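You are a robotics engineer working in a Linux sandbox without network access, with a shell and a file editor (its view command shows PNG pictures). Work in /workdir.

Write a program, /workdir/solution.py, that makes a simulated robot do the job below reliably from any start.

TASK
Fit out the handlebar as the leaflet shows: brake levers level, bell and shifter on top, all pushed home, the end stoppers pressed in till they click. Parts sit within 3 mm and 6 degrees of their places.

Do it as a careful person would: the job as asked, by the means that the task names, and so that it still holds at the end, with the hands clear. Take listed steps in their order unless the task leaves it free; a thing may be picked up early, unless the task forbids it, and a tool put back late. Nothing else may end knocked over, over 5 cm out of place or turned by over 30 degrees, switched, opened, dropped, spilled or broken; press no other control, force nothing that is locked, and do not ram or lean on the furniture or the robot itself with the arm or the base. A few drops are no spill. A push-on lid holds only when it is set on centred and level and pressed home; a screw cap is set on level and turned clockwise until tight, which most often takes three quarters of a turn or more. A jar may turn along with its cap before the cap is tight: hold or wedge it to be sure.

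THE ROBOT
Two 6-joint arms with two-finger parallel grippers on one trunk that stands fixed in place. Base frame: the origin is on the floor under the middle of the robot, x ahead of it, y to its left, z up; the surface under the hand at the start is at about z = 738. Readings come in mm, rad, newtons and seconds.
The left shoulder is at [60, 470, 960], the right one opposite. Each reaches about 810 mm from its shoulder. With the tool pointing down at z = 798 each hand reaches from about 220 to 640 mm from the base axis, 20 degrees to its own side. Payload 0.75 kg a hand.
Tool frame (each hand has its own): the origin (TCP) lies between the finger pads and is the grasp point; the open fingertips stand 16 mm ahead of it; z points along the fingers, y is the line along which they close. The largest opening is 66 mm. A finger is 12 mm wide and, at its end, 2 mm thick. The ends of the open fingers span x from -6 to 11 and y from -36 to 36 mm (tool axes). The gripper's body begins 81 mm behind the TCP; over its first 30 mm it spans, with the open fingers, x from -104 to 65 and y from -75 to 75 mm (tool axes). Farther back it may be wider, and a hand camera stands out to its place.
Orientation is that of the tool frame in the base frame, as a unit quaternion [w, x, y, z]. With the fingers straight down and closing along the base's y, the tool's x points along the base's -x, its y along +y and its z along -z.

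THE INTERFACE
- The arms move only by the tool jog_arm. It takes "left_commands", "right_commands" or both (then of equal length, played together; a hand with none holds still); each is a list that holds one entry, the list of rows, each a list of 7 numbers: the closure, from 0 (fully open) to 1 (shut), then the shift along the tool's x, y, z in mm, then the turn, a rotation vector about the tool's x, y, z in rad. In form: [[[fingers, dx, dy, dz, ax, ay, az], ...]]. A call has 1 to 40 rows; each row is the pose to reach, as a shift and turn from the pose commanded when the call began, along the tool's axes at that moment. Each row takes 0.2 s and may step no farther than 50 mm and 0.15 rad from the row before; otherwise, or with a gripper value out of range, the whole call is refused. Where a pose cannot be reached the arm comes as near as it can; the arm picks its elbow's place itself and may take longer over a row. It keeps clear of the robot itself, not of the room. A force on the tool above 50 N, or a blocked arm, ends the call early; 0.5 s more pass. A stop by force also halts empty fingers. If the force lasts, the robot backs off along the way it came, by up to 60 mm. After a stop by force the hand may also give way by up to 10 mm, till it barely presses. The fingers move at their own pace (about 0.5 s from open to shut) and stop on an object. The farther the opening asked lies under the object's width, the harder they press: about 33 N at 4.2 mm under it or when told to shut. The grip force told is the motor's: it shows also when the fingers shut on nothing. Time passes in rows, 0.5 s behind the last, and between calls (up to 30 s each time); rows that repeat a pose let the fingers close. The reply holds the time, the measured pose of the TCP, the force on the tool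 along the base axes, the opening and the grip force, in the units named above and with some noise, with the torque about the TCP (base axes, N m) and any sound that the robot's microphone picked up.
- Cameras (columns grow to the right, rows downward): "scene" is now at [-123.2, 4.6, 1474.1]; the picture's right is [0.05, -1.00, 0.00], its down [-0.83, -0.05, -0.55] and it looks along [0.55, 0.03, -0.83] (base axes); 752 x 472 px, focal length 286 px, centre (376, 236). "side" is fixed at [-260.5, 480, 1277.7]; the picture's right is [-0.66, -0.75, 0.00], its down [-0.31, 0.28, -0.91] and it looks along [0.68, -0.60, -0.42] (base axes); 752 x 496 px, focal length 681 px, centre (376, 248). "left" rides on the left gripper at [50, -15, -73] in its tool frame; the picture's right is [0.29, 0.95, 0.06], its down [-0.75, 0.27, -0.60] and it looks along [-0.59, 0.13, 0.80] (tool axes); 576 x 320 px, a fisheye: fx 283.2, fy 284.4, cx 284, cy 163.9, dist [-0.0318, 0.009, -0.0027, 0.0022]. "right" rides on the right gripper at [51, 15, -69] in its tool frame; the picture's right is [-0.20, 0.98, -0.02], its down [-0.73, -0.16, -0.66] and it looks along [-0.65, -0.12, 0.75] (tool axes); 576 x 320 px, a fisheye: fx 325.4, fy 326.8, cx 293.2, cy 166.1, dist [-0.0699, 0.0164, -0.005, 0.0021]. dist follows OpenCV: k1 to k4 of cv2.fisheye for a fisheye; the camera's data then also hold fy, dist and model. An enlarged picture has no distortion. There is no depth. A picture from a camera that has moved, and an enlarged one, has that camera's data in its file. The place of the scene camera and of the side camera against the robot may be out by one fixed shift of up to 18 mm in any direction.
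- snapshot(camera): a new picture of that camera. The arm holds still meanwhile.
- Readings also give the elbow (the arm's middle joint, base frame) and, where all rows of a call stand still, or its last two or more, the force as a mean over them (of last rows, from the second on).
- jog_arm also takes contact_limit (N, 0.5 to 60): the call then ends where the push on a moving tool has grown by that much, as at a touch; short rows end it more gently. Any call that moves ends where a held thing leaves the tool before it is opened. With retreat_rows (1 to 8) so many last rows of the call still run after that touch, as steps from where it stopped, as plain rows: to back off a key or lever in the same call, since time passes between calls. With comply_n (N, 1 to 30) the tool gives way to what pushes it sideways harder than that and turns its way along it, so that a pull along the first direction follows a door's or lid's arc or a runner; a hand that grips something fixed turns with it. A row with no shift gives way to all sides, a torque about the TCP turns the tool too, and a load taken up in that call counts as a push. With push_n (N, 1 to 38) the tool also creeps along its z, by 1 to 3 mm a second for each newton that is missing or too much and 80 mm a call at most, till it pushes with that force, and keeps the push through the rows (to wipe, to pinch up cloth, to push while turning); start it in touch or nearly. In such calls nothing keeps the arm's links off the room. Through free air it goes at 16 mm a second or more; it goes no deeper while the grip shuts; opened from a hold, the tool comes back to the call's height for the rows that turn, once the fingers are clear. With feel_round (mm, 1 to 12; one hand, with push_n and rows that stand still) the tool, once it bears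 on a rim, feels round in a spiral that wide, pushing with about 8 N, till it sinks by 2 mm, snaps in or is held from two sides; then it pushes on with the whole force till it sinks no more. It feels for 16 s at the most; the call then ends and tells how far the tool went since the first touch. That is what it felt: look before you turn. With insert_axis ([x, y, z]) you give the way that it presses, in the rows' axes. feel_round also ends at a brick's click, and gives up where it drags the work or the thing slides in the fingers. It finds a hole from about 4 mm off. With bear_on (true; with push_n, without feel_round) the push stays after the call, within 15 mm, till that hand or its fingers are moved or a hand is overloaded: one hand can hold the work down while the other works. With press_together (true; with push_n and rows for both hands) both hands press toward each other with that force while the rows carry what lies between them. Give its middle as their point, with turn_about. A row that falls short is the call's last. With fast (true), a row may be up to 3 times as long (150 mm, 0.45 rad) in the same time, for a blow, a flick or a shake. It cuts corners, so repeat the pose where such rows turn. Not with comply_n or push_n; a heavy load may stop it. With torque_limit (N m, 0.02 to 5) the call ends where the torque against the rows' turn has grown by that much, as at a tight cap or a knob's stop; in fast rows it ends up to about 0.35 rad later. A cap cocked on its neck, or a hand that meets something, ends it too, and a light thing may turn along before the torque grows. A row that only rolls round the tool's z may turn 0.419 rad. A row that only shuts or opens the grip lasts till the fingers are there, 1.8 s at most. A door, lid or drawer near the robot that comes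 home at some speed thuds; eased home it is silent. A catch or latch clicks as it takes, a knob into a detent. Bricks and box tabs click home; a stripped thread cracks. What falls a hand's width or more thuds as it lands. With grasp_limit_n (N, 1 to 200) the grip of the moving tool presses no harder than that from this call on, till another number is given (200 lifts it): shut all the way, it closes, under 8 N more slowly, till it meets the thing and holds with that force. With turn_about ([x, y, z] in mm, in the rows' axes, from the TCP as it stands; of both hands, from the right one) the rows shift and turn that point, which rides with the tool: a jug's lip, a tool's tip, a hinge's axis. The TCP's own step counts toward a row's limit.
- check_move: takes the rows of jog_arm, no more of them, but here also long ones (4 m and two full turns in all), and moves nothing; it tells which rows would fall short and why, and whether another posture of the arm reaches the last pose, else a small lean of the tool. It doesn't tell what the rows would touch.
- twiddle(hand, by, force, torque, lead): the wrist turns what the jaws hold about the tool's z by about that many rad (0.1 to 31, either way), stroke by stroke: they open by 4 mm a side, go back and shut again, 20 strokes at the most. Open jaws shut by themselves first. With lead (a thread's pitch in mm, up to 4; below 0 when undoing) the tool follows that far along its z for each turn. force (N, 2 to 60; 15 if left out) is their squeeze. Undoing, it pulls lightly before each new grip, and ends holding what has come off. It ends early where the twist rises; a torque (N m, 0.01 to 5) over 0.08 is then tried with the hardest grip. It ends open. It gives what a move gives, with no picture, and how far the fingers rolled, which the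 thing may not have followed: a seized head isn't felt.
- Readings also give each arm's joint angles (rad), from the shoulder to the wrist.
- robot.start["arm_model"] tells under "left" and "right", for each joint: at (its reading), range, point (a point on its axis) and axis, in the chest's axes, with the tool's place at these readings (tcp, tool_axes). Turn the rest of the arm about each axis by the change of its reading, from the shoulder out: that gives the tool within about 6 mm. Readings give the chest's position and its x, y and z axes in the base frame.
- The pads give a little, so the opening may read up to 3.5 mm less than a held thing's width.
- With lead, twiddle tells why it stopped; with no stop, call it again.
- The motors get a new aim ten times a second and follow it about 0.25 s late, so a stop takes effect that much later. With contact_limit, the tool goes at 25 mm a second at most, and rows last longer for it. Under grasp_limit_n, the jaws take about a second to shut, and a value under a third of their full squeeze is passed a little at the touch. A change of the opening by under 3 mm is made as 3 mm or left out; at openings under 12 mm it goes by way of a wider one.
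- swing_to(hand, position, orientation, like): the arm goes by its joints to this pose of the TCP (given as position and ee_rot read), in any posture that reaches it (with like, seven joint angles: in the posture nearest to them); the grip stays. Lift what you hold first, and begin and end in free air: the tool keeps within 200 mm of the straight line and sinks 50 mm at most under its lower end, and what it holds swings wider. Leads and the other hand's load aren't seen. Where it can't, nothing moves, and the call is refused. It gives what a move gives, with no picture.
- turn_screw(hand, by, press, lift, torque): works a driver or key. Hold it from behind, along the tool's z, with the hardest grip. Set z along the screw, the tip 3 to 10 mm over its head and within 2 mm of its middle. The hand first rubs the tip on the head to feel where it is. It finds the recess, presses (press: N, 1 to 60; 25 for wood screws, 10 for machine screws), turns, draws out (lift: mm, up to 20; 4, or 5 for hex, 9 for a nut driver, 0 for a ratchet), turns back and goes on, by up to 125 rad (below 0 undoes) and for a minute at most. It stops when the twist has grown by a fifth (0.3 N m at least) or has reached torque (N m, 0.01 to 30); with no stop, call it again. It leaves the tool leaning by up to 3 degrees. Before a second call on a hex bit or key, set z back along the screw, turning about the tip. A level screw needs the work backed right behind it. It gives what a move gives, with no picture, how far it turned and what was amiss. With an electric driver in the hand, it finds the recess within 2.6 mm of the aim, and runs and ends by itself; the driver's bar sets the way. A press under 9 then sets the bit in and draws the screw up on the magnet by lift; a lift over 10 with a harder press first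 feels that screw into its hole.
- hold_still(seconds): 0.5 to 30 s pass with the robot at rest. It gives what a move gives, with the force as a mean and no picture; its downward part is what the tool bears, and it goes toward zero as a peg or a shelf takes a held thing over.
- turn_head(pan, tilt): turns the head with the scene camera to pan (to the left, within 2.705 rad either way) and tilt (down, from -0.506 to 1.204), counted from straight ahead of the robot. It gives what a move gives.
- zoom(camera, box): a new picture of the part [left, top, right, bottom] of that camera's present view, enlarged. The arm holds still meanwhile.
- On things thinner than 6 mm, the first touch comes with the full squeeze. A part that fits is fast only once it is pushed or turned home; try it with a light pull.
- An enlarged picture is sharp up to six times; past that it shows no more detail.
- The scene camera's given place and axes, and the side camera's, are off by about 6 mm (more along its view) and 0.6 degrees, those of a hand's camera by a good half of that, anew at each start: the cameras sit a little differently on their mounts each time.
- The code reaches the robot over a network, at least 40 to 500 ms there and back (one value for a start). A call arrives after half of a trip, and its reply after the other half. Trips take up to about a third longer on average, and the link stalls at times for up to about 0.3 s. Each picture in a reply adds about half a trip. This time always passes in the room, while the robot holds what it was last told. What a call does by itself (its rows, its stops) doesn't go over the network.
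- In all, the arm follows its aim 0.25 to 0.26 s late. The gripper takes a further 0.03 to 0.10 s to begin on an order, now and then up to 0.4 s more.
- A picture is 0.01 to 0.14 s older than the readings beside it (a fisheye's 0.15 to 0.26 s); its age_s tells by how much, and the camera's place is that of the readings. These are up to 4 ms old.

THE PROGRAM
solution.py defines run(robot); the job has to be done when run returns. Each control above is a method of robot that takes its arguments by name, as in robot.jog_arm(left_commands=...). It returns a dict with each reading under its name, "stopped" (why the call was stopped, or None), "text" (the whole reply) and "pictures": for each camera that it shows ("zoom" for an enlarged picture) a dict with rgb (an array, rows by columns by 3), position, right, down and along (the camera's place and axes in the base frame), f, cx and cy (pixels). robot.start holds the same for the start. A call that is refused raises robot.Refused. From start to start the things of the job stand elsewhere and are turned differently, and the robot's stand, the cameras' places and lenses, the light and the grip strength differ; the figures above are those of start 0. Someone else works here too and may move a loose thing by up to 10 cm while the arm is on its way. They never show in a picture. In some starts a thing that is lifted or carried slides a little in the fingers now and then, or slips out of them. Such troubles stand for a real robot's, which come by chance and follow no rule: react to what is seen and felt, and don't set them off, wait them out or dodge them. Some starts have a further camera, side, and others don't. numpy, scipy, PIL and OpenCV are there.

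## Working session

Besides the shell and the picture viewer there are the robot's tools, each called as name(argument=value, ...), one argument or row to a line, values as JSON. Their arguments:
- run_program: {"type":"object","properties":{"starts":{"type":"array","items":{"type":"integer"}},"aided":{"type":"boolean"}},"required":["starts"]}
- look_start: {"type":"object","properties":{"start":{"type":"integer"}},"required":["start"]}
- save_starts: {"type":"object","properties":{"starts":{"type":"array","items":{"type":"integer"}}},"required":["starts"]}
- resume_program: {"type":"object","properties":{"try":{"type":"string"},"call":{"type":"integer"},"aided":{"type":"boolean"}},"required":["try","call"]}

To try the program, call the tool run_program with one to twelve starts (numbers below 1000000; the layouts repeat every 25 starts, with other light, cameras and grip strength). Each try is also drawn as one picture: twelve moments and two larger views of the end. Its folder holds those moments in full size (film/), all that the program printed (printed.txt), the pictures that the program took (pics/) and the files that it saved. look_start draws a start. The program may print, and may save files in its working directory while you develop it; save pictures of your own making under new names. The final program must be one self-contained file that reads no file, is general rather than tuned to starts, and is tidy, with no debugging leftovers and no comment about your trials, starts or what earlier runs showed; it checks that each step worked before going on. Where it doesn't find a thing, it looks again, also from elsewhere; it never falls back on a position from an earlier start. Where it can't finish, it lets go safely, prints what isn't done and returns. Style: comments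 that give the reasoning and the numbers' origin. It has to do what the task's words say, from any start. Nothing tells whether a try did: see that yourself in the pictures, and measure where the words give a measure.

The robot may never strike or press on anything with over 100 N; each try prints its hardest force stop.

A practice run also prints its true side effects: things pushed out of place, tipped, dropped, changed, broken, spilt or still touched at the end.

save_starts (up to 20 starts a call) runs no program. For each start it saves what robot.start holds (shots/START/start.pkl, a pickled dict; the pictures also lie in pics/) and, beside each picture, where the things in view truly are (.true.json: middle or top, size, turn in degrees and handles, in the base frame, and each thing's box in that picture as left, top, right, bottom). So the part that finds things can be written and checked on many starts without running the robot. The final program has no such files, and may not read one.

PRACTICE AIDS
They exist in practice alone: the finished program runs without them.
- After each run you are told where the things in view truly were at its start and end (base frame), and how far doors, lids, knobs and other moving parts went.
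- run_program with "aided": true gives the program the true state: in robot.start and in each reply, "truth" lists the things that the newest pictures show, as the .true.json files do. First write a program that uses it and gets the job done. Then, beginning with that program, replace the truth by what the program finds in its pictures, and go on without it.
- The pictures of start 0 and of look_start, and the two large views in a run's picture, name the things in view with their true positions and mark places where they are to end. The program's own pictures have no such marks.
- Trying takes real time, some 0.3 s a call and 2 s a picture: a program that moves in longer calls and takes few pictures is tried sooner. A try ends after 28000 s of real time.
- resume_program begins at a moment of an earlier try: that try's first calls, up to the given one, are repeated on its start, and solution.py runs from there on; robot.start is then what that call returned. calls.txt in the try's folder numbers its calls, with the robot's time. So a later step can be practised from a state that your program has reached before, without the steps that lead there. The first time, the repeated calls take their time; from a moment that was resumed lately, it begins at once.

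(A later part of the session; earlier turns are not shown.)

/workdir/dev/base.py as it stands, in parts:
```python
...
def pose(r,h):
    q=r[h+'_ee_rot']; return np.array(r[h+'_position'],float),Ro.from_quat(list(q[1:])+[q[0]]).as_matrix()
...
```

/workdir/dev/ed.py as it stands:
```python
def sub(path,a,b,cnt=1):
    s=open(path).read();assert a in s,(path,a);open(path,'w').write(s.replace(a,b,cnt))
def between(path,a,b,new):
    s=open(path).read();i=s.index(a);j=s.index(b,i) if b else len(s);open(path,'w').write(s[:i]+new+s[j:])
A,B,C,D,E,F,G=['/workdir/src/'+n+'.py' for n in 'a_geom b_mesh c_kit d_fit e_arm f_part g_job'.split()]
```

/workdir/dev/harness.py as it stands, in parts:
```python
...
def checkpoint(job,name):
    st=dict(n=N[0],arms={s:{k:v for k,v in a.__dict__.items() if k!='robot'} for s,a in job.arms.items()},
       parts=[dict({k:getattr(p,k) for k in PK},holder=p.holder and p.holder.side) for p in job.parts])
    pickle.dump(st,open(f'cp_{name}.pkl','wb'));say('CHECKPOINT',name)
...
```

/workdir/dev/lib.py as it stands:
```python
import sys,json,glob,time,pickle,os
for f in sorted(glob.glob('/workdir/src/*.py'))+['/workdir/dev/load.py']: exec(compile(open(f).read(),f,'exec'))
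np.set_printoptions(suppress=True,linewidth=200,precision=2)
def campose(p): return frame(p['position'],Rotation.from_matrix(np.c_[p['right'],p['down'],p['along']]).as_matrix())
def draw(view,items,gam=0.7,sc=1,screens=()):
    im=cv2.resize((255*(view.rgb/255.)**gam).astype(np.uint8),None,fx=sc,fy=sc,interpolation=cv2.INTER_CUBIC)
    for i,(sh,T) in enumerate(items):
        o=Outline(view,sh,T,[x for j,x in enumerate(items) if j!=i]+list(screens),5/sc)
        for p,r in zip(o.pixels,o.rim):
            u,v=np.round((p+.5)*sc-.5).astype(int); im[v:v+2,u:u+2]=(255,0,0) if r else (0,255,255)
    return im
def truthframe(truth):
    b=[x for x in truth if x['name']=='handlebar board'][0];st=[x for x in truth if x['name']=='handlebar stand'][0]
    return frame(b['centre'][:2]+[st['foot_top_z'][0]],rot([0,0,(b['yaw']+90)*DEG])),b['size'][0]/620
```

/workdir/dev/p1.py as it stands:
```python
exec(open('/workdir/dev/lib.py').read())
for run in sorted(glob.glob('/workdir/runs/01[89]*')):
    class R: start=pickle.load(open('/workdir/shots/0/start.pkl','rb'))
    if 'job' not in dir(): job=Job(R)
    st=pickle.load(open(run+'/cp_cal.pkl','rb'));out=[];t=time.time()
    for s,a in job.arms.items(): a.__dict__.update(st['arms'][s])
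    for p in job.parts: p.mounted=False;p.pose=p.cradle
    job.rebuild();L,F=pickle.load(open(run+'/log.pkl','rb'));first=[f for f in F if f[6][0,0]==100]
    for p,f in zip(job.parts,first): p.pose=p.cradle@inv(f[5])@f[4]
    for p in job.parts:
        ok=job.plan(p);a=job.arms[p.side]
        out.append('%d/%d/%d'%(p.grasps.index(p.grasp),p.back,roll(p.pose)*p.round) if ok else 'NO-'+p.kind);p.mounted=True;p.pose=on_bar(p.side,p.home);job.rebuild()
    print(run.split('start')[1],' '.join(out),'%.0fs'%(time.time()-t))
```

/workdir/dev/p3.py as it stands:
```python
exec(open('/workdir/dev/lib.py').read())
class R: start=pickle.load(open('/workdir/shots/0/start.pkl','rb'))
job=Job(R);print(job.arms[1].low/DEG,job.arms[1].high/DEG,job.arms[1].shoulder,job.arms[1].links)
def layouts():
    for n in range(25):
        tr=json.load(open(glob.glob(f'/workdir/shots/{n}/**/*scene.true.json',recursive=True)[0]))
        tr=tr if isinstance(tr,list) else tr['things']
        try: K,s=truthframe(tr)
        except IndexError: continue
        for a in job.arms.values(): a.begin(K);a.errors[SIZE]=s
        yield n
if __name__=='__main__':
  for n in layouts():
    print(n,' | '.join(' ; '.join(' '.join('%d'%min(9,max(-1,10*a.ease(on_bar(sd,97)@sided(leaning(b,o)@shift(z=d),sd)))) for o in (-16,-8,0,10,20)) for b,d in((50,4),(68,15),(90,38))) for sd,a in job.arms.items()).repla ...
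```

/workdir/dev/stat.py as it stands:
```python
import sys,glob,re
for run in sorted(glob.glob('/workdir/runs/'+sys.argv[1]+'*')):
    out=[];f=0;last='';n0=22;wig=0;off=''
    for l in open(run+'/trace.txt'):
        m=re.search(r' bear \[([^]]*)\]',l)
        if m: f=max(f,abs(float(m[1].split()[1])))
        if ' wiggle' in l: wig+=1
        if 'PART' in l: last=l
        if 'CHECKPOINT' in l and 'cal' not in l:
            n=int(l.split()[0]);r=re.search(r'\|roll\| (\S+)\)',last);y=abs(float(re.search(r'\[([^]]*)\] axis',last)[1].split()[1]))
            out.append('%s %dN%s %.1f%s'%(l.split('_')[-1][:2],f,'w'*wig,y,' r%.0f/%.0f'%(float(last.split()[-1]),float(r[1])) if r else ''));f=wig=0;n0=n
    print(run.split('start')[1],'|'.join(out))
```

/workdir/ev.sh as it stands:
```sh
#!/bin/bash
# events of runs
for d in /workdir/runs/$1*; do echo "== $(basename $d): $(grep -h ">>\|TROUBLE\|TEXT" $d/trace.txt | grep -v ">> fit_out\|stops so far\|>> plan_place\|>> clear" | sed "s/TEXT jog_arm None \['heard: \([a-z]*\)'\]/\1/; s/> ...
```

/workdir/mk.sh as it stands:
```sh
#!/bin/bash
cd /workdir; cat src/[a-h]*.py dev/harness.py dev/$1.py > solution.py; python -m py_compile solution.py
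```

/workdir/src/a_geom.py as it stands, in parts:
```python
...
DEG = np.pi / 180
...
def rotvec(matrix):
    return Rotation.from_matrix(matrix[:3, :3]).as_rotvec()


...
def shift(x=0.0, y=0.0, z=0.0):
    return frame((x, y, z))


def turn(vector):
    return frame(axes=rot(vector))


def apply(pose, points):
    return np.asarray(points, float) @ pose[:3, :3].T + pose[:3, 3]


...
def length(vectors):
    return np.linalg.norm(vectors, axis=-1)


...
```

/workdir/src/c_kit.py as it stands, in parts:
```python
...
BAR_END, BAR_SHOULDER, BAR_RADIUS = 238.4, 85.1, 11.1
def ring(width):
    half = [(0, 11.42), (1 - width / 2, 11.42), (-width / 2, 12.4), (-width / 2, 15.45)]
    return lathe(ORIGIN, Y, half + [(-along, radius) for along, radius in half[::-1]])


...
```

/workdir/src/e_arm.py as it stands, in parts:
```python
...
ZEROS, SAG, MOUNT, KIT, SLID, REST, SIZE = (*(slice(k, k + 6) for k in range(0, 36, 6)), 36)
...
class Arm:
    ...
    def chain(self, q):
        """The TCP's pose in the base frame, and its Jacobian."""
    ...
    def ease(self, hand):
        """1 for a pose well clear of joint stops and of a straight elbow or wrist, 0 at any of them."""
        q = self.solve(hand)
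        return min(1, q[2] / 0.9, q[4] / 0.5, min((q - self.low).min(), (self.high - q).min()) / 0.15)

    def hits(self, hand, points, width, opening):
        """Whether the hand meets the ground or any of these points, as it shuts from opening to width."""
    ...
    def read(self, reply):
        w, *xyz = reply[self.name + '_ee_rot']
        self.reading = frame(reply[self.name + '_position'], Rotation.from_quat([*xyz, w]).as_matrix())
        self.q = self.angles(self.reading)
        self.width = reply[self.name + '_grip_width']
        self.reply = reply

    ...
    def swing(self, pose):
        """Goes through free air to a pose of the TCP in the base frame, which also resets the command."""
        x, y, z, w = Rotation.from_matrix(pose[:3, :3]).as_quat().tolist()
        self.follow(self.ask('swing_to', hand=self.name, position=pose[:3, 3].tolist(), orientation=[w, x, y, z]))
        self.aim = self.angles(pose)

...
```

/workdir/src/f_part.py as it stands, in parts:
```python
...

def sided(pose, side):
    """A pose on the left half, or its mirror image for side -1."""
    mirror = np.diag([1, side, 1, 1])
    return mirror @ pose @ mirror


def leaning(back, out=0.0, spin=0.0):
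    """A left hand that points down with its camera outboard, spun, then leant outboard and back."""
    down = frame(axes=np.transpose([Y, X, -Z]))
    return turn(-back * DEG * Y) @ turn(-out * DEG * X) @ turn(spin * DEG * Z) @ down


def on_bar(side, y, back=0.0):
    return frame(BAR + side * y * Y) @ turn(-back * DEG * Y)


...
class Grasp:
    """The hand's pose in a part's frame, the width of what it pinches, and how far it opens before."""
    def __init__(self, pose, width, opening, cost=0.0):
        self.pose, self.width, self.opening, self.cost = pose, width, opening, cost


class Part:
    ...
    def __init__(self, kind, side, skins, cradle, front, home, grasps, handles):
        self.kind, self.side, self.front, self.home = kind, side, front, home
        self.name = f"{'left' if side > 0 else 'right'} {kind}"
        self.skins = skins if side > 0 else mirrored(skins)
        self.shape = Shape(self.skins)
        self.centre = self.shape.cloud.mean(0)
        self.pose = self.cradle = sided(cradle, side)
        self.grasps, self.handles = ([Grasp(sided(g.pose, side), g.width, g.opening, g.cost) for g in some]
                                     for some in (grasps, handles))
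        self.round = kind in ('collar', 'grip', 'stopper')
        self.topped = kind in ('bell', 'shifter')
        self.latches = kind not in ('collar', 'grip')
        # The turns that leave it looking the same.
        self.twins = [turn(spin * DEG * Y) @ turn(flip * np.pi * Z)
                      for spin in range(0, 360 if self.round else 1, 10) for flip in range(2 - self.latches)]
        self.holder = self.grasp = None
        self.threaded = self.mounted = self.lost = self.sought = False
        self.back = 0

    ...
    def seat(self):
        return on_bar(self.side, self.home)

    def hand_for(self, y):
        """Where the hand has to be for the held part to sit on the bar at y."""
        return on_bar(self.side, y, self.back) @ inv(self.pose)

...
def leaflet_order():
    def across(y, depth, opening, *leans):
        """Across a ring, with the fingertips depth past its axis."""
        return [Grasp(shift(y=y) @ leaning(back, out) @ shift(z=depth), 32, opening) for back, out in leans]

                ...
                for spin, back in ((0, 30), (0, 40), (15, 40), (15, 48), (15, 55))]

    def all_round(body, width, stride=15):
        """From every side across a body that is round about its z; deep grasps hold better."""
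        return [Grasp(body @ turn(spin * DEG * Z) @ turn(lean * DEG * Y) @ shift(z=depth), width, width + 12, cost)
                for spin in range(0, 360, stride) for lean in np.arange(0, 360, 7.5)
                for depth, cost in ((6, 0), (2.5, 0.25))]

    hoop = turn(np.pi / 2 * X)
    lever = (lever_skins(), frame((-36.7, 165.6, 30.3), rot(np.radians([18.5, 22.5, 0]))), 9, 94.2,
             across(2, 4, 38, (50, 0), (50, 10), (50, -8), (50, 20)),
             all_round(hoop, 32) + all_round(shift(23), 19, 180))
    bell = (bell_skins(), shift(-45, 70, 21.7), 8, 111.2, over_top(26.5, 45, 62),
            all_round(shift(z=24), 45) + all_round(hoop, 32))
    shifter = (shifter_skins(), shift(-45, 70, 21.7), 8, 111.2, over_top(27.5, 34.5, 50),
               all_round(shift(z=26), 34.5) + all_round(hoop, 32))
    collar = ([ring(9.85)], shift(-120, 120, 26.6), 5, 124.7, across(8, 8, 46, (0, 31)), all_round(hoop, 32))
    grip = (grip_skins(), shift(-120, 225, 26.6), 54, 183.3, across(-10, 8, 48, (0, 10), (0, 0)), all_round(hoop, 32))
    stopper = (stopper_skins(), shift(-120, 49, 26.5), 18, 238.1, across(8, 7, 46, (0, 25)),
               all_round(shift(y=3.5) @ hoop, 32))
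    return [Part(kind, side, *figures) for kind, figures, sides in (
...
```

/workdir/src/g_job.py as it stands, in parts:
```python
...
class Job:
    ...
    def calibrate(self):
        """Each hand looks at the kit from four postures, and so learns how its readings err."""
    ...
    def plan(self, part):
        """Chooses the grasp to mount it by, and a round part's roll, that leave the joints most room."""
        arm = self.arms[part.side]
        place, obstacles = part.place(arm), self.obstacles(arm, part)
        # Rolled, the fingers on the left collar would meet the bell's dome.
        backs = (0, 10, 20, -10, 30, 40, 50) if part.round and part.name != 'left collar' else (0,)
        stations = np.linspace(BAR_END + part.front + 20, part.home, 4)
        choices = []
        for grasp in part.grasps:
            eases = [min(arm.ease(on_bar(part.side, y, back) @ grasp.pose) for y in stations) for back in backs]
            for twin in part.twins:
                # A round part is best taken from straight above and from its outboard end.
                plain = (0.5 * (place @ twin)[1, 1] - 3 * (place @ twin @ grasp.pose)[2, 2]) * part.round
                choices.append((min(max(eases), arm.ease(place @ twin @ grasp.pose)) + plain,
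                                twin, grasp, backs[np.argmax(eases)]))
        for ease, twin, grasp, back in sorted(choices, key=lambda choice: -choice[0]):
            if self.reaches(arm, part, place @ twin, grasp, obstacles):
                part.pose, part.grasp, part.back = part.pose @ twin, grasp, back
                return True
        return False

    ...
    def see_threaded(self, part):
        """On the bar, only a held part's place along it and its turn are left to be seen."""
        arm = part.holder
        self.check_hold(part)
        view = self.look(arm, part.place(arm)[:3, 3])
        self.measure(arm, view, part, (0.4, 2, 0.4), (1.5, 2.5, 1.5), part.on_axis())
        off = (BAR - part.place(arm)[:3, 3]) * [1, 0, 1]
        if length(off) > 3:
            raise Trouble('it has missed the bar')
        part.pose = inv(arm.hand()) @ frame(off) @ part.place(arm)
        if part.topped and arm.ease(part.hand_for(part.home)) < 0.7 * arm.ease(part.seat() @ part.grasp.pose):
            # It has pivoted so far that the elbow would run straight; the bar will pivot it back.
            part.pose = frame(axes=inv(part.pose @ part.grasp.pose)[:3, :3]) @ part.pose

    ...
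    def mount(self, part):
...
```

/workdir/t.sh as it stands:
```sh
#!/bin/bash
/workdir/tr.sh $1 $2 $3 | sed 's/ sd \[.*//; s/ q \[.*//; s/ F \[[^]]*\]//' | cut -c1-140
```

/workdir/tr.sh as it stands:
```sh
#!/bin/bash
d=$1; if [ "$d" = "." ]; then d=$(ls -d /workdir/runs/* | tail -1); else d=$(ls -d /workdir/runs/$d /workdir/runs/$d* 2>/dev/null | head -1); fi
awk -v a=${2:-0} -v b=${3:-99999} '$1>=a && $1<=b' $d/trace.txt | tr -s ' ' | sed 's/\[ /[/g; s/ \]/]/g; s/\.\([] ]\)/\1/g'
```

```bash
cd /workdir && cat > dev/p4.py <<'E'
__name__='x';exec(open('/workdir/dev/p3.py').read())
def g(x,z,b,cam,s=0,o=0): return shift(x,0,z)@turn(-s*DEG*Z)@leaning(b,o,cam)
a=job.arms[1];a.errors[SIZE]=0.94
bar=job.stand.cloud;lev=apply(on_bar(1,94.2),job.parts[0].shape.cloud)
for b in (35,40,45,50,55):
    print(b,[(z,[x for x in range(18,36) if not a.hits(on_bar(1,94.2)@g(x,z,b,90),np.r_[bar,lev],19,27)]) for z in (2,3,4,5,6)])
for n in layouts():
    print(n,' | '.join(' '.join('%d'%min(9,max(-1,10*min(a.ease(on_bar(sd,y)@sided(g(x,z,b,90),sd)) for y in(94,260)))) for x,z,b in ((26,1,30),(28,3,40),(29,5,50))) for sd,a in job.arms.items()).replace('-1','-'),end=';  ')
E
python dev/p4.py
```

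```text
[-175.01  -92.8    -9.22 -175.02 -105.05 -175.03] [174.99  81.2  166.78 174.98 125.95 174.97] [ 60.2 470.2 960. ] [305.83 299.95 199.81]
35 [(2, [24, 25, 26, 27, 28]), (3, [23, 24, 25, 26, 27, 28, 29]), (4, [22, 23, 24, 25, 26, 27, 28, 29, 30, 31]), (5, [21, 22, 23, 24, 25, 26, 27, 28, 29, 30, 31, 32]), (6, [20, 21, 22, 23, 24, 25, 26, 27, 28, 29, 30, 31, 32, 33, 34])]
40 [(2, [27, 28]), (3, [26, 27, 28, 29, 30]), (4, [24, 25, 26, 27, 28, 29, 30, 31]), (5, [23, 24, 25, 26, 27, 28, 29, 30, 31, 32]), (6, [22, 23, 24, 25, 26, 27, 28, 29, 30, 31, 32, 33])]
45 [(2, []), (3, [29, 30]), (4, [27, 28, 29, 30, 31]), (5, [26, 27, 28, 29, 30, 31, 32]), (6, [24, 25, 26, 27, 28, 29, 30, 31, 32, 33])]
50 [(2, []), (3, []), (4, [31]), (5, [29, 30, 31, 32]), (6, [27, 28, 29, 30, 31, 32, 33])]
55 [(2, []), (3, []), (4, []), (5, []), (6, [32])]
0 4 7 9 | 9 8 7;  1 9 9 9 | 7 9 8;  2 9 8 9 | 0 - 3;  3 9 7 5 | 1 6 8;  4 8 5 6 | 0 - 2;  5 6 8 9 | 9 8 7;  6 9 8 9 | 4 7 8;  7 2 6 8 | 9 6 6;  8 8 8 6 | 9 9 9;  9 9 9 9 | 5 8 7;  10 9 9 9 | 9 7 3;  11 9 7 5 | 9 9 9;  12 9 8 9 | 6 9 9;  13 9 6 6 | 4 6 8;  14 8 9 8 | 5 8 8;  15 9 7 4 | 6 8 9;  16 9 8 7 | 8 9 9;  17 9 9 9 | 3 7 8;  18 9 7 8 | 0 - -;  19 9 7 6 | 8 9 9;  20 9 9 9 | 9 8 7;  21 8 9 6 | 9 9 9;  22 9 7 6 | 5 8 9;  23 9 6 7 | 0 - -;  24 0 5 7 | 9 7 6;  
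```

```bash
cd /workdir && python - <<'E'
exec(open('dev/ed.py').read())
sub(F,"""        self.pose, self.width, self.opening, self.cost = pose, width, opening, cost
""","""        self.pose, self.width, self.opening, self.cost = pose, width, opening, cost
        self.off_axis = length(pose[[0, 2], 3]) > BAR_RADIUS
""")
sub(F,"""        self.topped = kind in ('bell', 'shifter')
""","")
sub(F,"    def all_round(",'''    def by_body(*places):
        """The same on a lever's body, between ring and hinge. It takes 6 cm more reach than the ring."""
        return [Grasp(shift(x, 0, z) @ leaning(back, 0, 90), 18.5, 32, BODY) for x, z, back in places]

    def all_round(''')
sub(F,"across(2, 4, 38, (50, 0), (50, 10), (50, -8), (50, 20)),","across(2, 4, 38, (50, 0), (50, 10), (50, -8), (50, 20)) + by_body((25.5, 0.5, 30), (28, 3, 40)),")
sub(F,"def sided","BODY = -2\n\n\ndef sided")
sub(G,"if part.topped and arm.ease(part.hand_for(part.home)) < 0.7 * arm.ease(part.seat() @ part.grasp.pose):","if part.grasp.off_axis and arm.ease(part.hand_for(part.home)) < 0.7 * arm.ease(part.seat() @ part.grasp.pose):")
sub(G,"arm.ease(place @ twin @ grasp.pose)) + plain,","arm.ease(place @ twin @ grasp.pose)) + plain - grasp.cost,")
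sub(G,"            for twin in part.twins:\n                # A round","            for twin in part.twins * (max(eases) > 0.05):\n                # A round")
E
sed -i 's/part.twins \* (max(eases) > 0.05)/part.twins * bool(max(eases) > 0.05)/' src/g_job.py
grep -n topped src/*.py dev/harness.py
cat > dev/t12.py <<'E'
def main(rb):
    job=Job(rb);job.calibrate()
    try:
        for p in job.parts[:2]:
            job.mount(p) if job.plan(p) else print('no plan');print(p.grasps.index(p.grasp),N[0]);checkpoint(job,p.name.replace(' ','_'))
    except Trouble as t: print(t)
E
./mk.sh t12; cat dev/lib.py | head -5; timeout 500 python dev/p1.py
```

```text
src/e_arm.py:189:            if self.reply['stopped']:
src/e_arm.py:192:                raise Trouble(self.reply['stopped'])
src/g_job.py:537:        print(f'Stopped: {trouble}.')
dev/harness.py:16:            if extra or r['stopped']: say('TEXT',n,r['stopped'],extra)
import sys,json,glob,time,pickle,os
for f in sorted(glob.glob('/workdir/src/*.py'))+['/workdir/dev/load.py']: exec(compile(open(f).read(),f,'exec'))
np.set_printoptions(suppress=True,linewidth=200,precision=2)
def campose(p): return frame(p['position'],Rotation.from_matrix(np.c_[p['right'],p['down'],p['along']]).as_matrix())
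def draw(view,items,gam=0.7,sc=1,screens=()):
0 5/0/0 5/0/0 1/0/0 0/0/0 0/0/0 0/0/0 1/30/0 1/10/0 0/0/0 0/0/0 1s
1 5/0/0 5/0/0 0/0/0 1/0/0 0/0/-10 0/10/0 1/0/0 1/20/0 0/0/-10 0/0/0 1s
18 5/0/0 1/0/0 0/0/0 3/0/0 0/0/-10 0/40/0 1/0/0 1/50/0 0/0/-10 0/30/0 1s
2 5/0/0 0/0/0 0/0/0 2/0/0 0/0/-10 0/30/0 1/0/0 1/40/0 0/0/-20 0/20/0 1s
3 4/0/0 5/0/0 0/0/0 2/0/0 0/0/0 0/10/-10 1/10/0 1/30/0 0/0/0 0/0/0 1s
5 5/0/0 5/0/0 1/0/0 0/0/0 0/0/-10 0/0/0 1/20/0 1/10/0 0/0/0 0/0/0 1s
6 5/0/0 5/0/0 0/0/0 1/0/0 0/0/-10 0/20/0 1/0/0 1/30/0 0/0/-19 0/10/0 1s
7 0/0/0 5/0/0 1/0/0 0/0/0 0/0/-10 0/0/-10 1/30/0 1/0/0 0/0/0 0/0/-10 1s
1 5/0/0 5/0/0 0/0/0 1/0/0 0/0/-9 0/10/0 1/0/0 1/20/0 0/0/-10 0/0/0 1s
10 5/0/0 5/0/0 0/0/0 0/0/0 0/0/-19 0/10/0 1/0/0 1/20/0 0/0/-10 0/10/0 1s
11 4/0/0 5/0/0 0/0/0 0/0/0 0/0/0 0/0/-19 1/10/0 1/0/0 0/0/0 0/0/-9 1s
12 5/0/0 5/0/0 0/0/0 1/0/0 0/0/-10 0/10/-10 1/0/0 1/20/0 0/0/-20 0/0/0 1s
13 5/0/0 0/0/0 0/0/0 2/0/0 0/0/0 0/10/-10 1/0/0 1/30/0 0/0/-10 0/0/0 1s
14 5/0/0 5/0/0 0/0/0 1/0/0 0/0/0 0/20/0 1/20/0 1/30/0 0/0/0 0/10/0 1s
15 5/0/0 5/0/0 0/0/0 1/0/0 0/0/0 0/0/-9 1/20/0 1/20/0 0/0/0 0/0/0 1s
16 5/0/0 5/0/0 0/0/0 0/0/0 0/0/0 0/0/-9 1/20/0 1/10/0 0/0/0 0/0/0 1s
17 5/0/0 5/0/0 0/0/0 1/0/0 0/0/-9 0/20/0 1/0/0 1/30/0 0/0/-9 0/10/0 1s
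19 5/0/0 5/0/0 0/0/0 0/0/0 0/0/0 0/0/-9 1/20/0 1/10/0 0/0/0 0/0/0 1s
23 5/0/0 1/0/0 0/0/0 2/0/0 0/0/-9 0/30/0 1/0/0 1/40/0 0/0/-9 0/20/0 1s
8 5/0/0 5/0/0 0/0/0 0/0/0 0/0/0 0/0/-10 1/20/0 1/10/0 0/0/0 0/0/-9 1s
```

run_program(
  starts=[1,11,3,16],
  aided=true,
)

```text
start 1: the program ran to its end; ended at 276 s after 128 calls; force stops 0; side effects: none; picture: runs/029_start1/film.png
truly, at the start (base frame, mm): grip collar middle [292.0, 135.0, 784.0], turned 6.0 degrees; handlebar grip middle [282.0, 236.0, 784.0], turned -174.0 degrees; grip collar middle [315.0, -96.0, 784.0], turned 6.0 degrees; handlebar grip middle [325.0, -198.0, 784.0], turned -174.0 degrees; brake lever middle [391.0, 225.0, 789.0], turned 10.0 degrees; bicycle bell middle [367.0, 115.0, 791.0], turned 1.0 degrees; bar end stopper middle [299.0, 63.0, 784.0], turned 6.0 degrees; brake lever middle [430.0, -165.0, 789.0], turned 1.0 degrees; thumb shifter middle [370.0, -20.0, 786.0], turned 11.0 degrees; bar end stopper middle [308.0, -24.0, 784.0], turned 6.0 degrees; handlebar stand middle [491.0, 38.0, 833.0], turned -84.0 degrees; handlebar board middle [419.0, 31.0, 763.0], turned -84.0 degrees
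truly, at the end (base frame, mm): grip collar middle [292.0, 135.0, 784.0], turned 6.0 degrees; handlebar grip middle [282.0, 236.0, 784.0], turned -174.0 degrees; grip collar middle [315.0, -96.0, 784.0], turned 6.0 degrees; handlebar grip middle [326.0, -198.0, 784.0], turned -174.0 degrees; brake lever middle [526.0, 169.0, 881.0], turned 6.0 degrees; bicycle bell middle [368.0, 115.0, 791.0], turned 1.0 degrees; bar end stopper middle [299.0, 63.0, 784.0], turned 6.0 degrees; brake lever middle [553.0, -83.0, 880.0], turned 6.0 degrees; thumb shifter middle [370.0, -20.0, 786.0], turned 11.0 degrees; bar end stopper middle [308.0, -25.0, 784.0], turned 6.0 degrees; handlebar stand middle [493.0, 38.0, 833.0], turned -84.0 degrees; handlebar board middle [420.0, 31.0, 763.0], turned -84.0 degrees; rusty bearing middle [633.0, 258.0, 771.0], turned 96.0 degrees; yellow cycling jersey middle [567.0, -461.0, 783.0], its own corners (two of the hem, then the upper outer ends) [[598.0, -518.0, 749.0], [546.0, -472.0, 749.0], [568.0, -354.0, 749.0], [604.0, -433.0, 749.0]], the middle of its top edge [587.0, -443.0, 825.0], 17% lying open; scrap tray middle [679.0, 372.0, 760.0], turned -89.0 degrees; handlebar leaflet middle [730.0, -11.0, 882.0], turned -73.0 degrees
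5 74
5 128

start 11: the program ran to its end; ended at 206 s after 117 calls; force stops 0; side effects: bar stand is still touched; brake lever left is still touched; picture: runs/029_start11/film.png
truly, at the start (base frame, mm): grip collar middle [324.0, 150.0, 776.0], turned -7.0 degrees; handlebar grip middle [343.0, 246.0, 776.0], turned 169.0 degrees; grip collar middle [283.0, -68.0, 776.0], turned -11.0 degrees; handlebar grip middle [265.0, -164.0, 776.0], turned 169.0 degrees; brake lever middle [433.0, 194.0, 777.0], turned -11.0 degrees; bicycle bell middle [380.0, 93.0, 782.0], turned -11.0 degrees; bar end stopper middle [311.0, 82.0, 776.0], turned -11.0 degrees; brake lever middle [370.0, -163.0, 780.0], turned -15.0 degrees; thumb shifter middle [349.0, -34.0, 778.0], turned -11.0 degrees; bar end stopper middle [296.0, -1.0, 776.0], turned -11.0 degrees; handlebar stand middle [481.0, 7.0, 823.0], turned -101.0 degrees; handlebar board middle [413.0, 20.0, 756.0], turned -101.0 degrees; handlebar leaflet middle [740.0, -139.0, 879.0], turned -96.0 degrees
truly, at the end (base frame, mm): grip collar middle [340.0, 147.0, 776.0], turned -12.0 degrees; handlebar grip middle [361.0, 242.0, 776.0], turned 168.0 degrees; grip collar middle [293.0, -71.0, 776.0], turned -12.0 degrees; handlebar grip middle [272.0, -166.0, 776.0], turned 168.0 degrees; brake lever middle [593.0, 91.0, 869.0], turned -21.0 degrees; bicycle bell middle [394.0, 88.0, 782.0], turned -12.0 degrees; bar end stopper middle [325.0, 79.0, 776.0], turned -12.0 degrees; brake lever middle [378.0, -167.0, 780.0], turned -16.0 degrees; thumb shifter middle [360.0, -38.0, 778.0], turned -12.0 degrees; bar end stopper middle [307.0, -3.0, 776.0], turned -12.0 degrees; handlebar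 stand middle [504.0, -7.0, 823.0], turned -112.0 degrees; rusty bearing middle [682.0, 178.0, 764.0], turned 79.0 degrees; handlebar board middle [425.0, 14.0, 756.0], turned -102.0 degrees; handlebar leaflet middle [740.0, -139.0, 879.0], turned -96.0 degrees; scrap tray middle [760.0, 259.0, 754.0], turned -62.0 degrees; yellow cycling jersey middle [416.0, -493.0, 776.0], its own corners (two of the hem, then the upper outer ends) [[429.0, -557.0, 742.0], [392.0, -498.0, 742.0], [446.0, -391.0, 742.0], [459.0, -477.0, 742.0]], the middle of its top edge [440.0, -482.0, 818.0], 17% lying open
stopped in row 5 (left hand): the arm was blocked; the commanded pose is now the measured one

start 3: the program ran to its end; ended at 156 s after 78 calls; force stops 1, the hardest at 50 N; side effects: bar stand is still touched; brake lever left is still touched; picture: runs/029_start3/film.png
truly, at the start (base frame, mm): grip collar middle [349.0, 177.0, 779.0], turned 177.0 degrees; handlebar grip middle [354.0, 280.0, 779.0], turned 177.0 degrees; grip collar middle [338.0, -59.0, 779.0], turned -3.0 degrees; handlebar grip middle [333.0, -162.0, 779.0], turned 177.0 degrees; brake lever middle [456.0, 242.0, 781.0], turned 1.0 degrees; bicycle bell middle [416.0, 125.0, 785.0], turned -3.0 degrees; bar end stopper middle [346.0, 104.0, 779.0], turned -3.0 degrees; brake lever middle [443.0, -145.0, 783.0], turned -7.0 degrees; thumb shifter middle [397.0, -39.0, 780.0], turned -4.0 degrees; bar end stopper middle [341.0, 14.0, 779.0], turned -3.0 degrees; handlebar stand middle [535.0, 50.0, 828.0], turned -93.0 degrees; handlebar board middle [462.0, 53.0, 757.0], turned -93.0 degrees
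truly, at the end (base frame, mm): grip collar middle [350.0, 177.0, 779.0], turned 177.0 degrees; handlebar grip middle [355.0, 280.0, 779.0], turned 177.0 degrees; grip collar middle [338.0, -59.0, 779.0], turned -3.0 degrees; handlebar grip middle [333.0, -162.0, 779.0], turned 177.0 degrees; brake lever middle [589.0, 185.0, 877.0], turned -2.0 degrees; bicycle bell middle [417.0, 124.0, 785.0], turned -3.0 degrees; bar end stopper middle [346.0, 104.0, 779.0], turned -3.0 degrees; brake lever middle [444.0, -145.0, 783.0], turned -7.0 degrees; thumb shifter middle [398.0, -40.0, 780.0], turned -4.0 degrees; bar end stopper middle [342.0, 14.0, 779.0], turned -3.0 degrees; handlebar stand middle [536.0, 50.0, 828.0], turned -92.0 degrees; rusty bearing middle [706.0, 247.0, 765.0], turned 87.0 degrees; handlebar board middle [462.0, 53.0, 757.0], turned -93.0 degrees; handlebar leaflet middle [764.0, -40.0, 877.0], turned -88.0 degrees; scrap tray middle [726.0, 351.0, 755.0], turned -93.0 degrees; yellow cycling jersey middle [536.0, -455.0, 777.0], its own corners (two of the hem, then the upper outer ends) [[557.0, -516.0, 743.0], [513.0, -463.0, 743.0], [552.0, -349.0, 743.0], [576.0, -432.0, 743.0]], the middle of its top edge [558.0, -440.0, 818.0], 17% lying open
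stopped in row 3 (left hand): the force on the tool passed its limit at 50 N (the readings are from after the stop); the commanded pose is now the measured one

start 16: the program ran to its end; ended at 260 s after 128 calls; force stops 0; side effects: none; picture: runs/029_start16/film.png
truly, at the start (base frame, mm): grip collar middle [335.0, 135.0, 770.0], turned -4.0 degrees; handlebar grip middle [342.0, 234.0, 770.0], turned 176.0 degrees; grip collar middle [318.0, -91.0, 770.0], turned -4.0 degrees; handlebar grip middle [311.0, -190.0, 770.0], turned 176.0 degrees; brake lever middle [446.0, 204.0, 774.0], turned 0.0 degrees; bicycle bell middle [398.0, 83.0, 776.0], turned -4.0 degrees; bar end stopper middle [330.0, 65.0, 770.0], turned -4.0 degrees; brake lever middle [417.0, -176.0, 774.0], turned -9.0 degrees; thumb shifter middle [381.0, -48.0, 772.0], turned -4.0 degrees; bar end stopper middle [323.0, -21.0, 770.0], turned -4.0 degrees; handlebar stand middle [510.0, 8.0, 817.0], turned -94.0 degrees; handlebar board middle [439.0, 14.0, 749.0], turned -94.0 degrees
truly, at the end (base frame, mm): grip collar middle [335.0, 135.0, 770.0], turned -4.0 degrees; handlebar grip middle [342.0, 234.0, 770.0], turned 176.0 degrees; grip collar middle [318.0, -91.0, 770.0], turned -4.0 degrees; handlebar grip middle [311.0, -190.0, 770.0], turned 176.0 degrees; brake lever middle [564.0, 128.0, 864.0], turned -4.0 degrees; bicycle bell middle [398.0, 83.0, 776.0], turned -4.0 degrees; bar end stopper middle [330.0, 65.0, 770.0], turned -4.0 degrees; brake lever middle [547.0, -118.0, 864.0], turned -4.0 degrees; thumb shifter middle [382.0, -48.0, 772.0], turned -4.0 degrees; bar end stopper middle [324.0, -21.0, 770.0], turned -4.0 degrees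; handlebar stand middle [510.0, 8.0, 817.0], turned -94.0 degrees; handlebar board middle [440.0, 14.0, 749.0], turned -94.0 degrees; rusty bearing middle [689.0, 201.0, 758.0], turned 86.0 degrees; yellow cycling jersey middle [501.0, -496.0, 769.0], its own corners (two of the hem, then the upper outer ends) [[521.0, -558.0, 736.0], [478.0, -504.0, 736.0], [519.0, -391.0, 736.0], [542.0, -475.0, 735.0]], the middle of its top edge [523.0, -482.0, 811.0], 17% lying open; scrap tray middle [743.0, 295.0, 747.0], turned -99.0 degrees; handlebar leaflet middle [765.0, -151.0, 876.0], turned -89.0 degrees
5 72
5 128
```

```bash
cd /workdir && python dev/stat.py 029; ./ev.sh 029; ./t.sh 029_start3 52 80 | grep -v "fit \|CHECK\| r bear" | cut -c1-140; ./t.sh 029_start11 38 85 | grep -v "fit \|CHECK\| r bear" | cut -c1-140
```

```text
1 le 14N 94.1 r-0/0|le 14N 94.3 r1/1
11 
16 le 11N 94.2 r0/0|le 14N 94.0 r1/0
3 
== 029_start1: 0 calibrate;22 l.lever;62 snap;74 r.lever;116 snap;
== 029_start11: 0 calibrate;22 l.lever;42 wiggle l.lever;117 TROUBLE mount stopped in row 5 (l.hand): the a;
== 029_start16: 0 calibrate;22 l.lever;60 snap;72 r.lever;116 snap;
== 029_start3: 0 calibrate;22 l.lever;45 wiggle l.lever;78 TROUBLE mount stopped in row 3 (l.hand): the fo;
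52 PART left lever (true [592 273 876] |roll| 0.0) [0.5 192.8 -0.3] axis [-0 0] roll 0.7
53 l move at [117 147.8 124.2] err [-0.2 -0.2 -0.1] [-0.2 0.2 0] P [-2 1 5] w 17.2
54 PART left lever (true [590 228 876] |roll| 0.0) [0.4 147.2 -0.1] axis [-0.2 -0.1] roll 0.1
55 l move at [116.6 104 124.5] err [-0.4 1.7 0] [-0.1 -0.2 0.2] P [-5 2 5] w 17.2
56 PART left lever (true [588 186 876] |roll| 0.0) [0.2 103.9 -0.2] axis [-0.2 -0.1] roll -0.1
57 l bear [-0 -2 -0] at [116.9 103.7 124.7] err [0.2 -0.4 0.2] [0.1 -0 0] P [0 -3 -1] w 17.2
58 l bear [-0 -5 -0] at [117.2 103.5 125] err [0.5 -0.2 0.6] [0.2 -0.1 -0] P [0 -6 -2] w 17.2
60 l bear [-0 -8 -0] at [117.1 103.5 125] err [0.4 -0 0.6] [0.2 -0.1 -0.1] P [0 -9 -2] w 17.2
61 PART left lever (true [589 186 877] |roll| 0.7) [0.5 103.5 0.2] axis [-0.1 0.1] roll -0.4
63 l bear [-0 -11 -0] at [117 103.7 125] err [0.3 0 0.5] [0.3 -0.2 0] P [0 -12 -2] w 17.2
64 PART left lever (true [589 186 877] |roll| 0.7) [0.5 103.5 0.2] axis [-0.1 0.2] roll -0.4
66 l bear [-0 -14 -0] at [117 103.6 125.1] err [0.3 -0.1 0.6] [0.3 -0.2 0] P [0 -15 -3] w 17.2
67 PART left lever (true [589 185 877] |roll| 0.7) [0.5 103.5 0.2] axis [-0.1 0.2] roll -0.4
69 l bear [-0 -17 -0] at [117.1 103.4 125.1] err [0.4 -0.2 0.6] [0.3 -0.2 0] P [1 -18 -3] w 17.2
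70 PART left lever (true [589 185 877] |roll| 0.7) [0.5 103.5 0.2] axis [-0.2 0.2] roll -0.4
72 l bear [-0 -20 -0] at [117.1 103.5 125.1] err [0.4 -0.1 0.6] [0.3 -0.3 -0] P [-1 -20 -2] w 17.0
73 PART left lever (true [589 185 877] |roll| 0.7) [0.5 103.5 0.2] axis [-0.2 0.2] roll -0.5
75 l bear [-0 -23 -0] at [117.1 103.7 125] err [0.4 0.1 0.6] [0.3 -0.3 -0.1] P [-1 -23 -1] w 17.0
76 PART left lever (true [589 185 877] |roll| 0.7) [0.5 103.4 0.2] axis [-0.1 0.2] roll -0.5
78 TEXT jog_arm stopped in row 3 (left hand): the force on the tool passed its limit at 50 N (the readings are from after the stop); the com
78 TROUBLE mount stopped in row 3 (left hand): the force on the tool passed its limit at 50 N (the readings are from after the stop); the co
38 l move at [112.7 257.7 127.5] err [-0.1 -0 -0.6] [0 0.2 0.3] P [0 -1 -1] w 16.3
39 PART left lever (true [577 267 868] |roll| 0.7) [-0.4 257.3 -0.1] axis [-0.1 0.1] roll 0.3
40 l move at [112.7 250.8 127.5] err [-0.1 0 -0.6] [0.1 0 0.2] P [0 -1 1] w 16.3
41 l move at [113.2 246 127.7] err [0.4 7.2 -0.4] [0.3 0.3 0.2] P [-2 -3 4] w 16.3
42 PART left lever (true [575 256 868] |roll| 0.0) [0.6 245.8 -0.4] axis [-0.4 0.5] roll 0.2
42 >> wiggle left lever
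43 l wiggle at [113.2 243.3 128] err [0.6 3.5 -0.3] [0.2 0.2 0.1] P [3 -2 -5] w 16.3
44 l move at [113.2 241.1 127.8] err [0.5 2.6 -0.5] [0.2 -0.1 0] P [-1 -1 2] w 16.3
45 PART left lever (true [575 251 868] |roll| 0.0) [0.7 241 -0.3] axis [0.6 0.5] roll 0.3
46 l move at [113.5 230.4 128] err [0.7 4.1 -0.2] [0.4 -0 0.2] P [-2 -2 2] w 16.3
47 PART left lever (true [573 242 868] |roll| 0.0) [0.3 230.4 0.1] axis [-0.3 0.9] roll 0.4
48 l move at [113.5 195.3 132.1] err [0.2 -0.6 4] [-0.1 -0.1 -0.2] P [3 -1 -1] w 16.3
49 PART left lever (true [566 210 873] |roll| 11.1) [0.2 195.2 -0.1] axis [-0.2 -1.4] roll -11.9
50 l move at [113.9 150.1 127.6] err [-0.2 -0.4 -0.5] [-0 0 -0.3] P [-3 0 3] w 16.3
51 PART left lever (true [559 168 868] |roll| -0.1) [0.1 149.7 -0.2] axis [0.3 -0.3] roll 0.1
52 l move at [114 106.4 127.3] err [-0 1.4 -0.5] [0.1 0.1 -0.1] P [-2 0 4] w 16.3
53 PART left lever (true [552 129 868] |roll| 0.0) [0.1 106.2 -0.3] axis [0 0.2] roll 0.4
54 l bear [-0 -2 -0] at [113.6 103.2 127.9] err [-0.5 -3.2 0.2] [-0.1 -0.1 -0] P [-1 -1 -0] w 16.3
55 l bear [-0 -5 -0] at [113.7 100.5 128.4] err [-0.3 -2.8 0.8] [-0.1 -0.4 -0.1] P [-4 -3 3] w 16.3
57 l bear [-0 -8 -0] at [113.9 100.1 128.6] err [-0.1 -0.4 1] [0.1 0 -0.1] P [1 -9 -1] w 16.3
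58 PART left lever (true [550 123 869] |roll| 0.0) [0.2 100 0.2] axis [0.4 0.4] roll -0.1
60 l bear [-0 -11 -0] at [113.9 100.1 128.2] err [-0.1 0 0.5] [0.1 -0.1 -0.2] P [-2 -10 3] w 16.0
61 PART left lever (true [551 123 869] |roll| 0.7) [0.3 100 0.1] axis [0.2 0.5] roll -0.1
63 l bear [-0 -14 -0] at [114.1 100.1 128.3] err [0.1 0 0.7] [0.1 -0.1 -0.2] P [-1 -14 1] w 16.0
64 PART left lever (true [551 123 869] |roll| 0.7) [0.3 100 0.1] axis [0.3 0.7] roll -0.0
66 l bear [-0 -17 -0] at [114.4 100.2 128.4] err [0.3 0.1 0.8] [0.3 -0.2 -0.2] P [-1 -17 -0] w 16.0
67 PART left lever (true [551 123 869] |roll| 0.7) [0.3 100 0.2] axis [0.3 0.4] roll -0.4
69 l bear [-0 -20 -0] at [114.2 100 128.5] err [0.1 -0.1 0.8] [0.2 -0.1 -0.2] P [-1 -20 0] w 16.0
70 PART left lever (true [551 123 869] |roll| 0.7) [0.3 99.9 0.2] axis [0.3 0.3] roll -0.5
72 l bear [-0 -23 -0] at [116 98.7 128.7] err [1.9 -1.3 1.1] [-0.1 -0.5 -0.4] P [-4 -21 2] w 16.0
73 PART left lever (true [553 121 869] |roll| 0.7) [0.4 99.5 0.1] axis [0.1 0.2] roll -0.8
75 l bear [-0 -26 -0] at [116.7 97.3 128.8] err [2.7 -2.3 1.1] [-0.3 -0.7 -0.3] P [-6 -23 3] w 16.0
76 PART left lever (true [555 118 869] |roll| 1.4) [0.5 99 0.2] axis [-0.3 0.2] roll -1.4
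78 l bear [-0 -29 -0] at [118.4 97.5 128.6] err [4.3 -1.8 1] [-0.3 -0.6 -0.3] P [-3 -28 -3] w 16.0
79 PART left lever (true [559 116 869] |roll| 1.4) [0.6 98.9 0.1] axis [-0.2 0.1] roll -1.3
81 l bear [-0 -32 -0] at [118.4 97 128.5] err [4.4 -2.2 0.9] [-0.7 -0.7 -0.4] P [-8 -28 4] w 16.0
82 PART left lever (true [563 113 869] |roll| 2.1) [0.6 98.6 0.1] axis [-0.2 -0.1] roll -1.3
83 l bear [-0 -24 -0] at [116.6 97.5 129.1] err [2.1 -1.4 0.4] [-0.1 -0.2 -0.4] P [-1 -24 -3] w 16.0
85 l bear [-0 -14 -0] at [117.2 97.4 129.1] err [0.6 -0 -0] [0.1 0 -0.1] P [-0 -15 -2] w 16.0
```

```bash
cd /workdir && for s in 11 3 1; do ./t.sh 029_start$s 29 38 | grep -v "fit \|CHECK\| r " | cut -c1-140; done; python ov.py 029_start11 31 39 0.7 4
```

```text
29 l move at [-21.1 148.4 36.4] err [0.1 -1 0.1] [-0.3 0.1 -0.1] P [-1 1 0] w 31.9
30 PART left lever (true [433 194 777] |roll| 17.9) [-137.4 154 -98.4] axis [5.8 15.2] roll 20.6
31 l move at [-19 154.9 18.3] err [-1 1.1 -0.6] [-0.2 0.2 0.2] P [2 0 -3] w 31.9
32 l move at [-17.7 153.7 18.5] err [0.3 -0 -0.3] [-0.1 -0.1 0.1] P [-1 0 4] w 31.9
34 l move at [-20.8 149.8 60] err [-1.9 -0.1 -4.2] [0.3 0.7 0] P [0 -0 5] w 16.3
35 PART left lever (true [437 189 811] |roll| 2.1) [-133.6 150.8 -67.1] axis [3.2 11] roll 3.1
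36 l travel at [111 277.1 126.7] err [-1.7 -0.6 -1.4] [0.3 0.3 -0.1] P [-0 1 0] w 16.3
37 PART left lever (true [577 283 867] |roll| 0.0) [-3 274.7 -2.1] axis [-0.2 0.5] roll 0.3
38 l move at [112.7 257.7 127.5] err [-0.1 -0 -0.6] [0 0.2 0.3] P [0 -1 -1] w 16.3
29 l move at [-21.1 149.4 34.8] err [-0.5 -1.8 -1.2] [-0.2 -0.1 -0.1] P [-1 2 -0] w 31.9
30 PART left lever (true [456 242 781] |roll| 19.2) [-136.7 154.7 -97.6] axis [3.6 15.9] roll 22.7
31 l move at [-20.6 149.8 35.4] err [-0.7 -1.5 0.3] [-0 -0 -0.2] P [-1 2 -2] w 31.9
32 l move at [-17.7 155.9 17.9] err [-0.1 0 -0.9] [0.1 -0 0.1] P [2 1 -8] w 31.9
34 l move at [-19.3 157.1 59.5] err [-1.6 1.2 -3.5] [0.1 0.5 0.1] P [-1 -0 10] w 17.2
35 PART left lever (true [459 243 820] |roll| 15.2) [-134.4 155.7 -58.3] axis [3.1 16.1] roll 19.1
36 l travel at [113.9 278.9 121.5] err [-2.8 1.3 -3.2] [0.1 0.4 0.3] P [-2 1 2] w 17.2
37 PART left lever (true [593 356 873] |roll| -0.9) [-3.9 277 -3.3] axis [-1.2 0] roll 0.1
38 l move at [115.2 257.5 123.1] err [-1.2 0.2 -1.6] [0 0.4 0.4] P [-0 -0 1] w 17.2
29 l move at [-12.7 161.9 39.6] err [1.2 0.9 0.8] [-0.1 0.1 0.2] P [2 -2 0] w 32.0
30 PART left lever (true [391 225 789] |roll| 19.4) [-130.4 165.3 -96.2] axis [3.2 17.6] roll 22.0
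31 l move at [-13.6 162.4 34.8] err [-0.3 0.9 -2.5] [0.2 0.2 -0] P [0 -1 2] w 32.0
32 l move at [-13 160.5 37.5] err [0.3 -1 0.2] [0.1 0.2 -0] P [-0 -1 6] w 32.0
33 l move at [-7 165.4 23.4] err [1.1 -0.8 1.6] [0.1 -0.1 -0.2] P [2 -0 -7] w 32.2
34 l move at [-7 165.5 23.4] err [1.1 -0.7 1.6] [0.1 -0.1 -0.2] P [1 -1 -8] w 32.2
36 l move at [-9 166.5 65.1] err [-1.7 0.8 -3.2] [0.1 0.2 0.5] P [-1 0 6] w 16.6
37 PART left lever (true [390 225 829] |roll| 19.4) [-131.8 166.2 -54.5] axis [4 18.1] roll 22.4
38 l travel at [123 277.9 128] err [-0.1 0.3 -2.7] [-0.1 0.3 0.5] P [6 -2 -5] w 16.6
```

View /workdir/v/o.png

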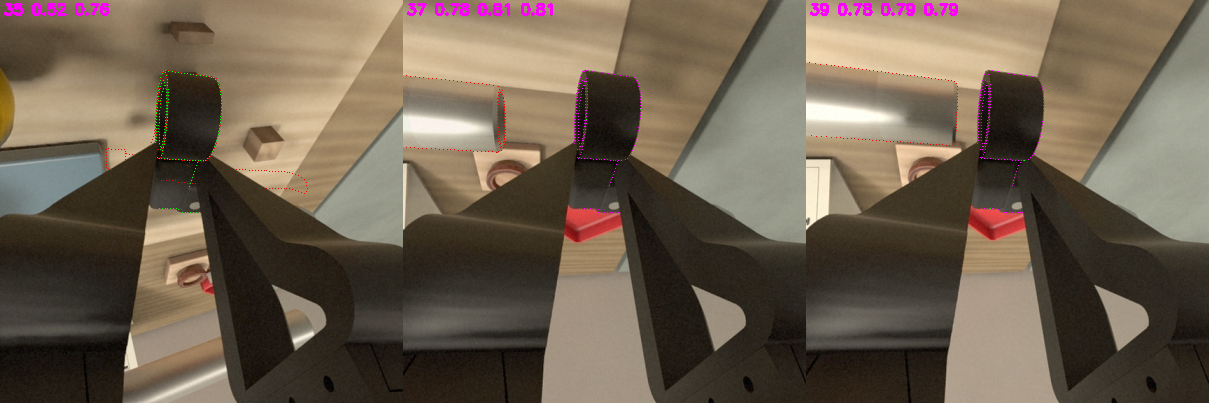

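```bash
cd /workdir && python - <<'E'
exec(open('dev/ed.py').read())
sub(F,"BODY = -2\n\n\n","")
between(F,"    def by_body(","    def all_round(","")
sub(F,"across(2, 4, 38, (50, 0), (50, 10), (50, -8), (50, 20)) + by_body((25.5, 0.5, 30), (28, 3, 40)),","across(2, 4, 38, (50, 0), (50, 10), (50, -8), (50, 20)) + [by_body],")
sub(F,"    hoop = turn(np.pi / 2 * X)\n","""    hoop = turn(np.pi / 2 * X)
    # Across its ring, a lever slides in the fingers at 0.4 times their squeeze. The grasp between
    # ring and hinge pushes harder, but it has only 2 mm of room and takes 6 cm more reach.
    by_body = Grasp(shift(28, 0, 3) @ leaning(40, 0, 90), 18.5, 32, 1.5)
""")
E
cat > dev/t13.py <<'E'
def main(rb):
    job=Job(rb);a=job.arms[1];a.swing(shift(350,250,950)@leaning(0));rng=np.random.default_rng(0);out=[]
    for k in range(300):
        g=shift(rng.uniform(170,340),rng.uniform(-20,420),rng.uniform(760,860))@leaning(rng.uniform(0,60),rng.uniform(0,30),rng.choice([0,45,90,-45,-90]))
        m=inv(a.chain(a.aim)[0])@g
        r=rb.r.check_move(left_commands=[[np.r_[0,m[:3,3],rotvec(m)].tolist()]]);out.append((g,r['text']))
    pickle.dump(out,open('probe.pkl','wb'))
E
./mk.sh t13
```

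```text
(no output)
```

run_program(
  starts=[2],
  aided=true,
)

```text
start 2: the program ran to its end; ended at 45 s after 301 calls; force stops 0; side effects: none; picture: runs/030_start2/film.png
truly, at the start (base frame, mm): grip collar middle [263.0, 211.0, 780.0], turned 14.0 degrees; handlebar grip middle [238.0, 306.0, 780.0], turned -166.0 degrees; grip collar middle [318.0, -7.0, 780.0], turned 14.0 degrees; handlebar grip middle [342.0, -102.0, 780.0], turned -166.0 degrees; brake lever middle [345.0, 305.0, 782.0], turned 16.0 degrees; bicycle bell middle [338.0, 182.0, 786.0], turned 14.0 degrees; bar end stopper middle [280.0, 143.0, 780.0], turned 14.0 degrees; brake lever middle [438.0, -55.0, 784.0], turned 10.0 degrees; thumb shifter middle [364.0, 53.0, 781.0], turned 14.0 degrees; bar end stopper middle [301.0, 61.0, 780.0], turned 14.0 degrees; handlebar stand middle [467.0, 147.0, 827.0], turned -76.0 degrees; handlebar board middle [399.0, 130.0, 759.0], turned -76.0 degrees; rusty bearing middle [576.0, 386.0, 768.0], turned 104.0 degrees
truly, at the end (base frame, mm): grip collar middle [263.0, 211.0, 780.0], turned 14.0 degrees; handlebar grip middle [238.0, 306.0, 780.0], turned -166.0 degrees; grip collar middle [318.0, -7.0, 780.0], turned 14.0 degrees; handlebar grip middle [342.0, -102.0, 780.0], turned -166.0 degrees; brake lever middle [345.0, 305.0, 782.0], turned 16.0 degrees; bicycle bell middle [338.0, 182.0, 786.0], turned 14.0 degrees; bar end stopper middle [280.0, 143.0, 780.0], turned 14.0 degrees; brake lever middle [438.0, -55.0, 784.0], turned 10.0 degrees; thumb shifter middle [364.0, 53.0, 781.0], turned 14.0 degrees; bar end stopper middle [301.0, 61.0, 780.0], turned 14.0 degrees; handlebar stand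 middle [467.0, 147.0, 827.0], turned -76.0 degrees; handlebar board middle [399.0, 130.0, 759.0], turned -76.0 degrees; rusty bearing middle [576.0, 386.0, 768.0], turned 104.0 degrees; scrap tray middle [607.0, 492.0, 758.0], turned -82.0 degrees
```

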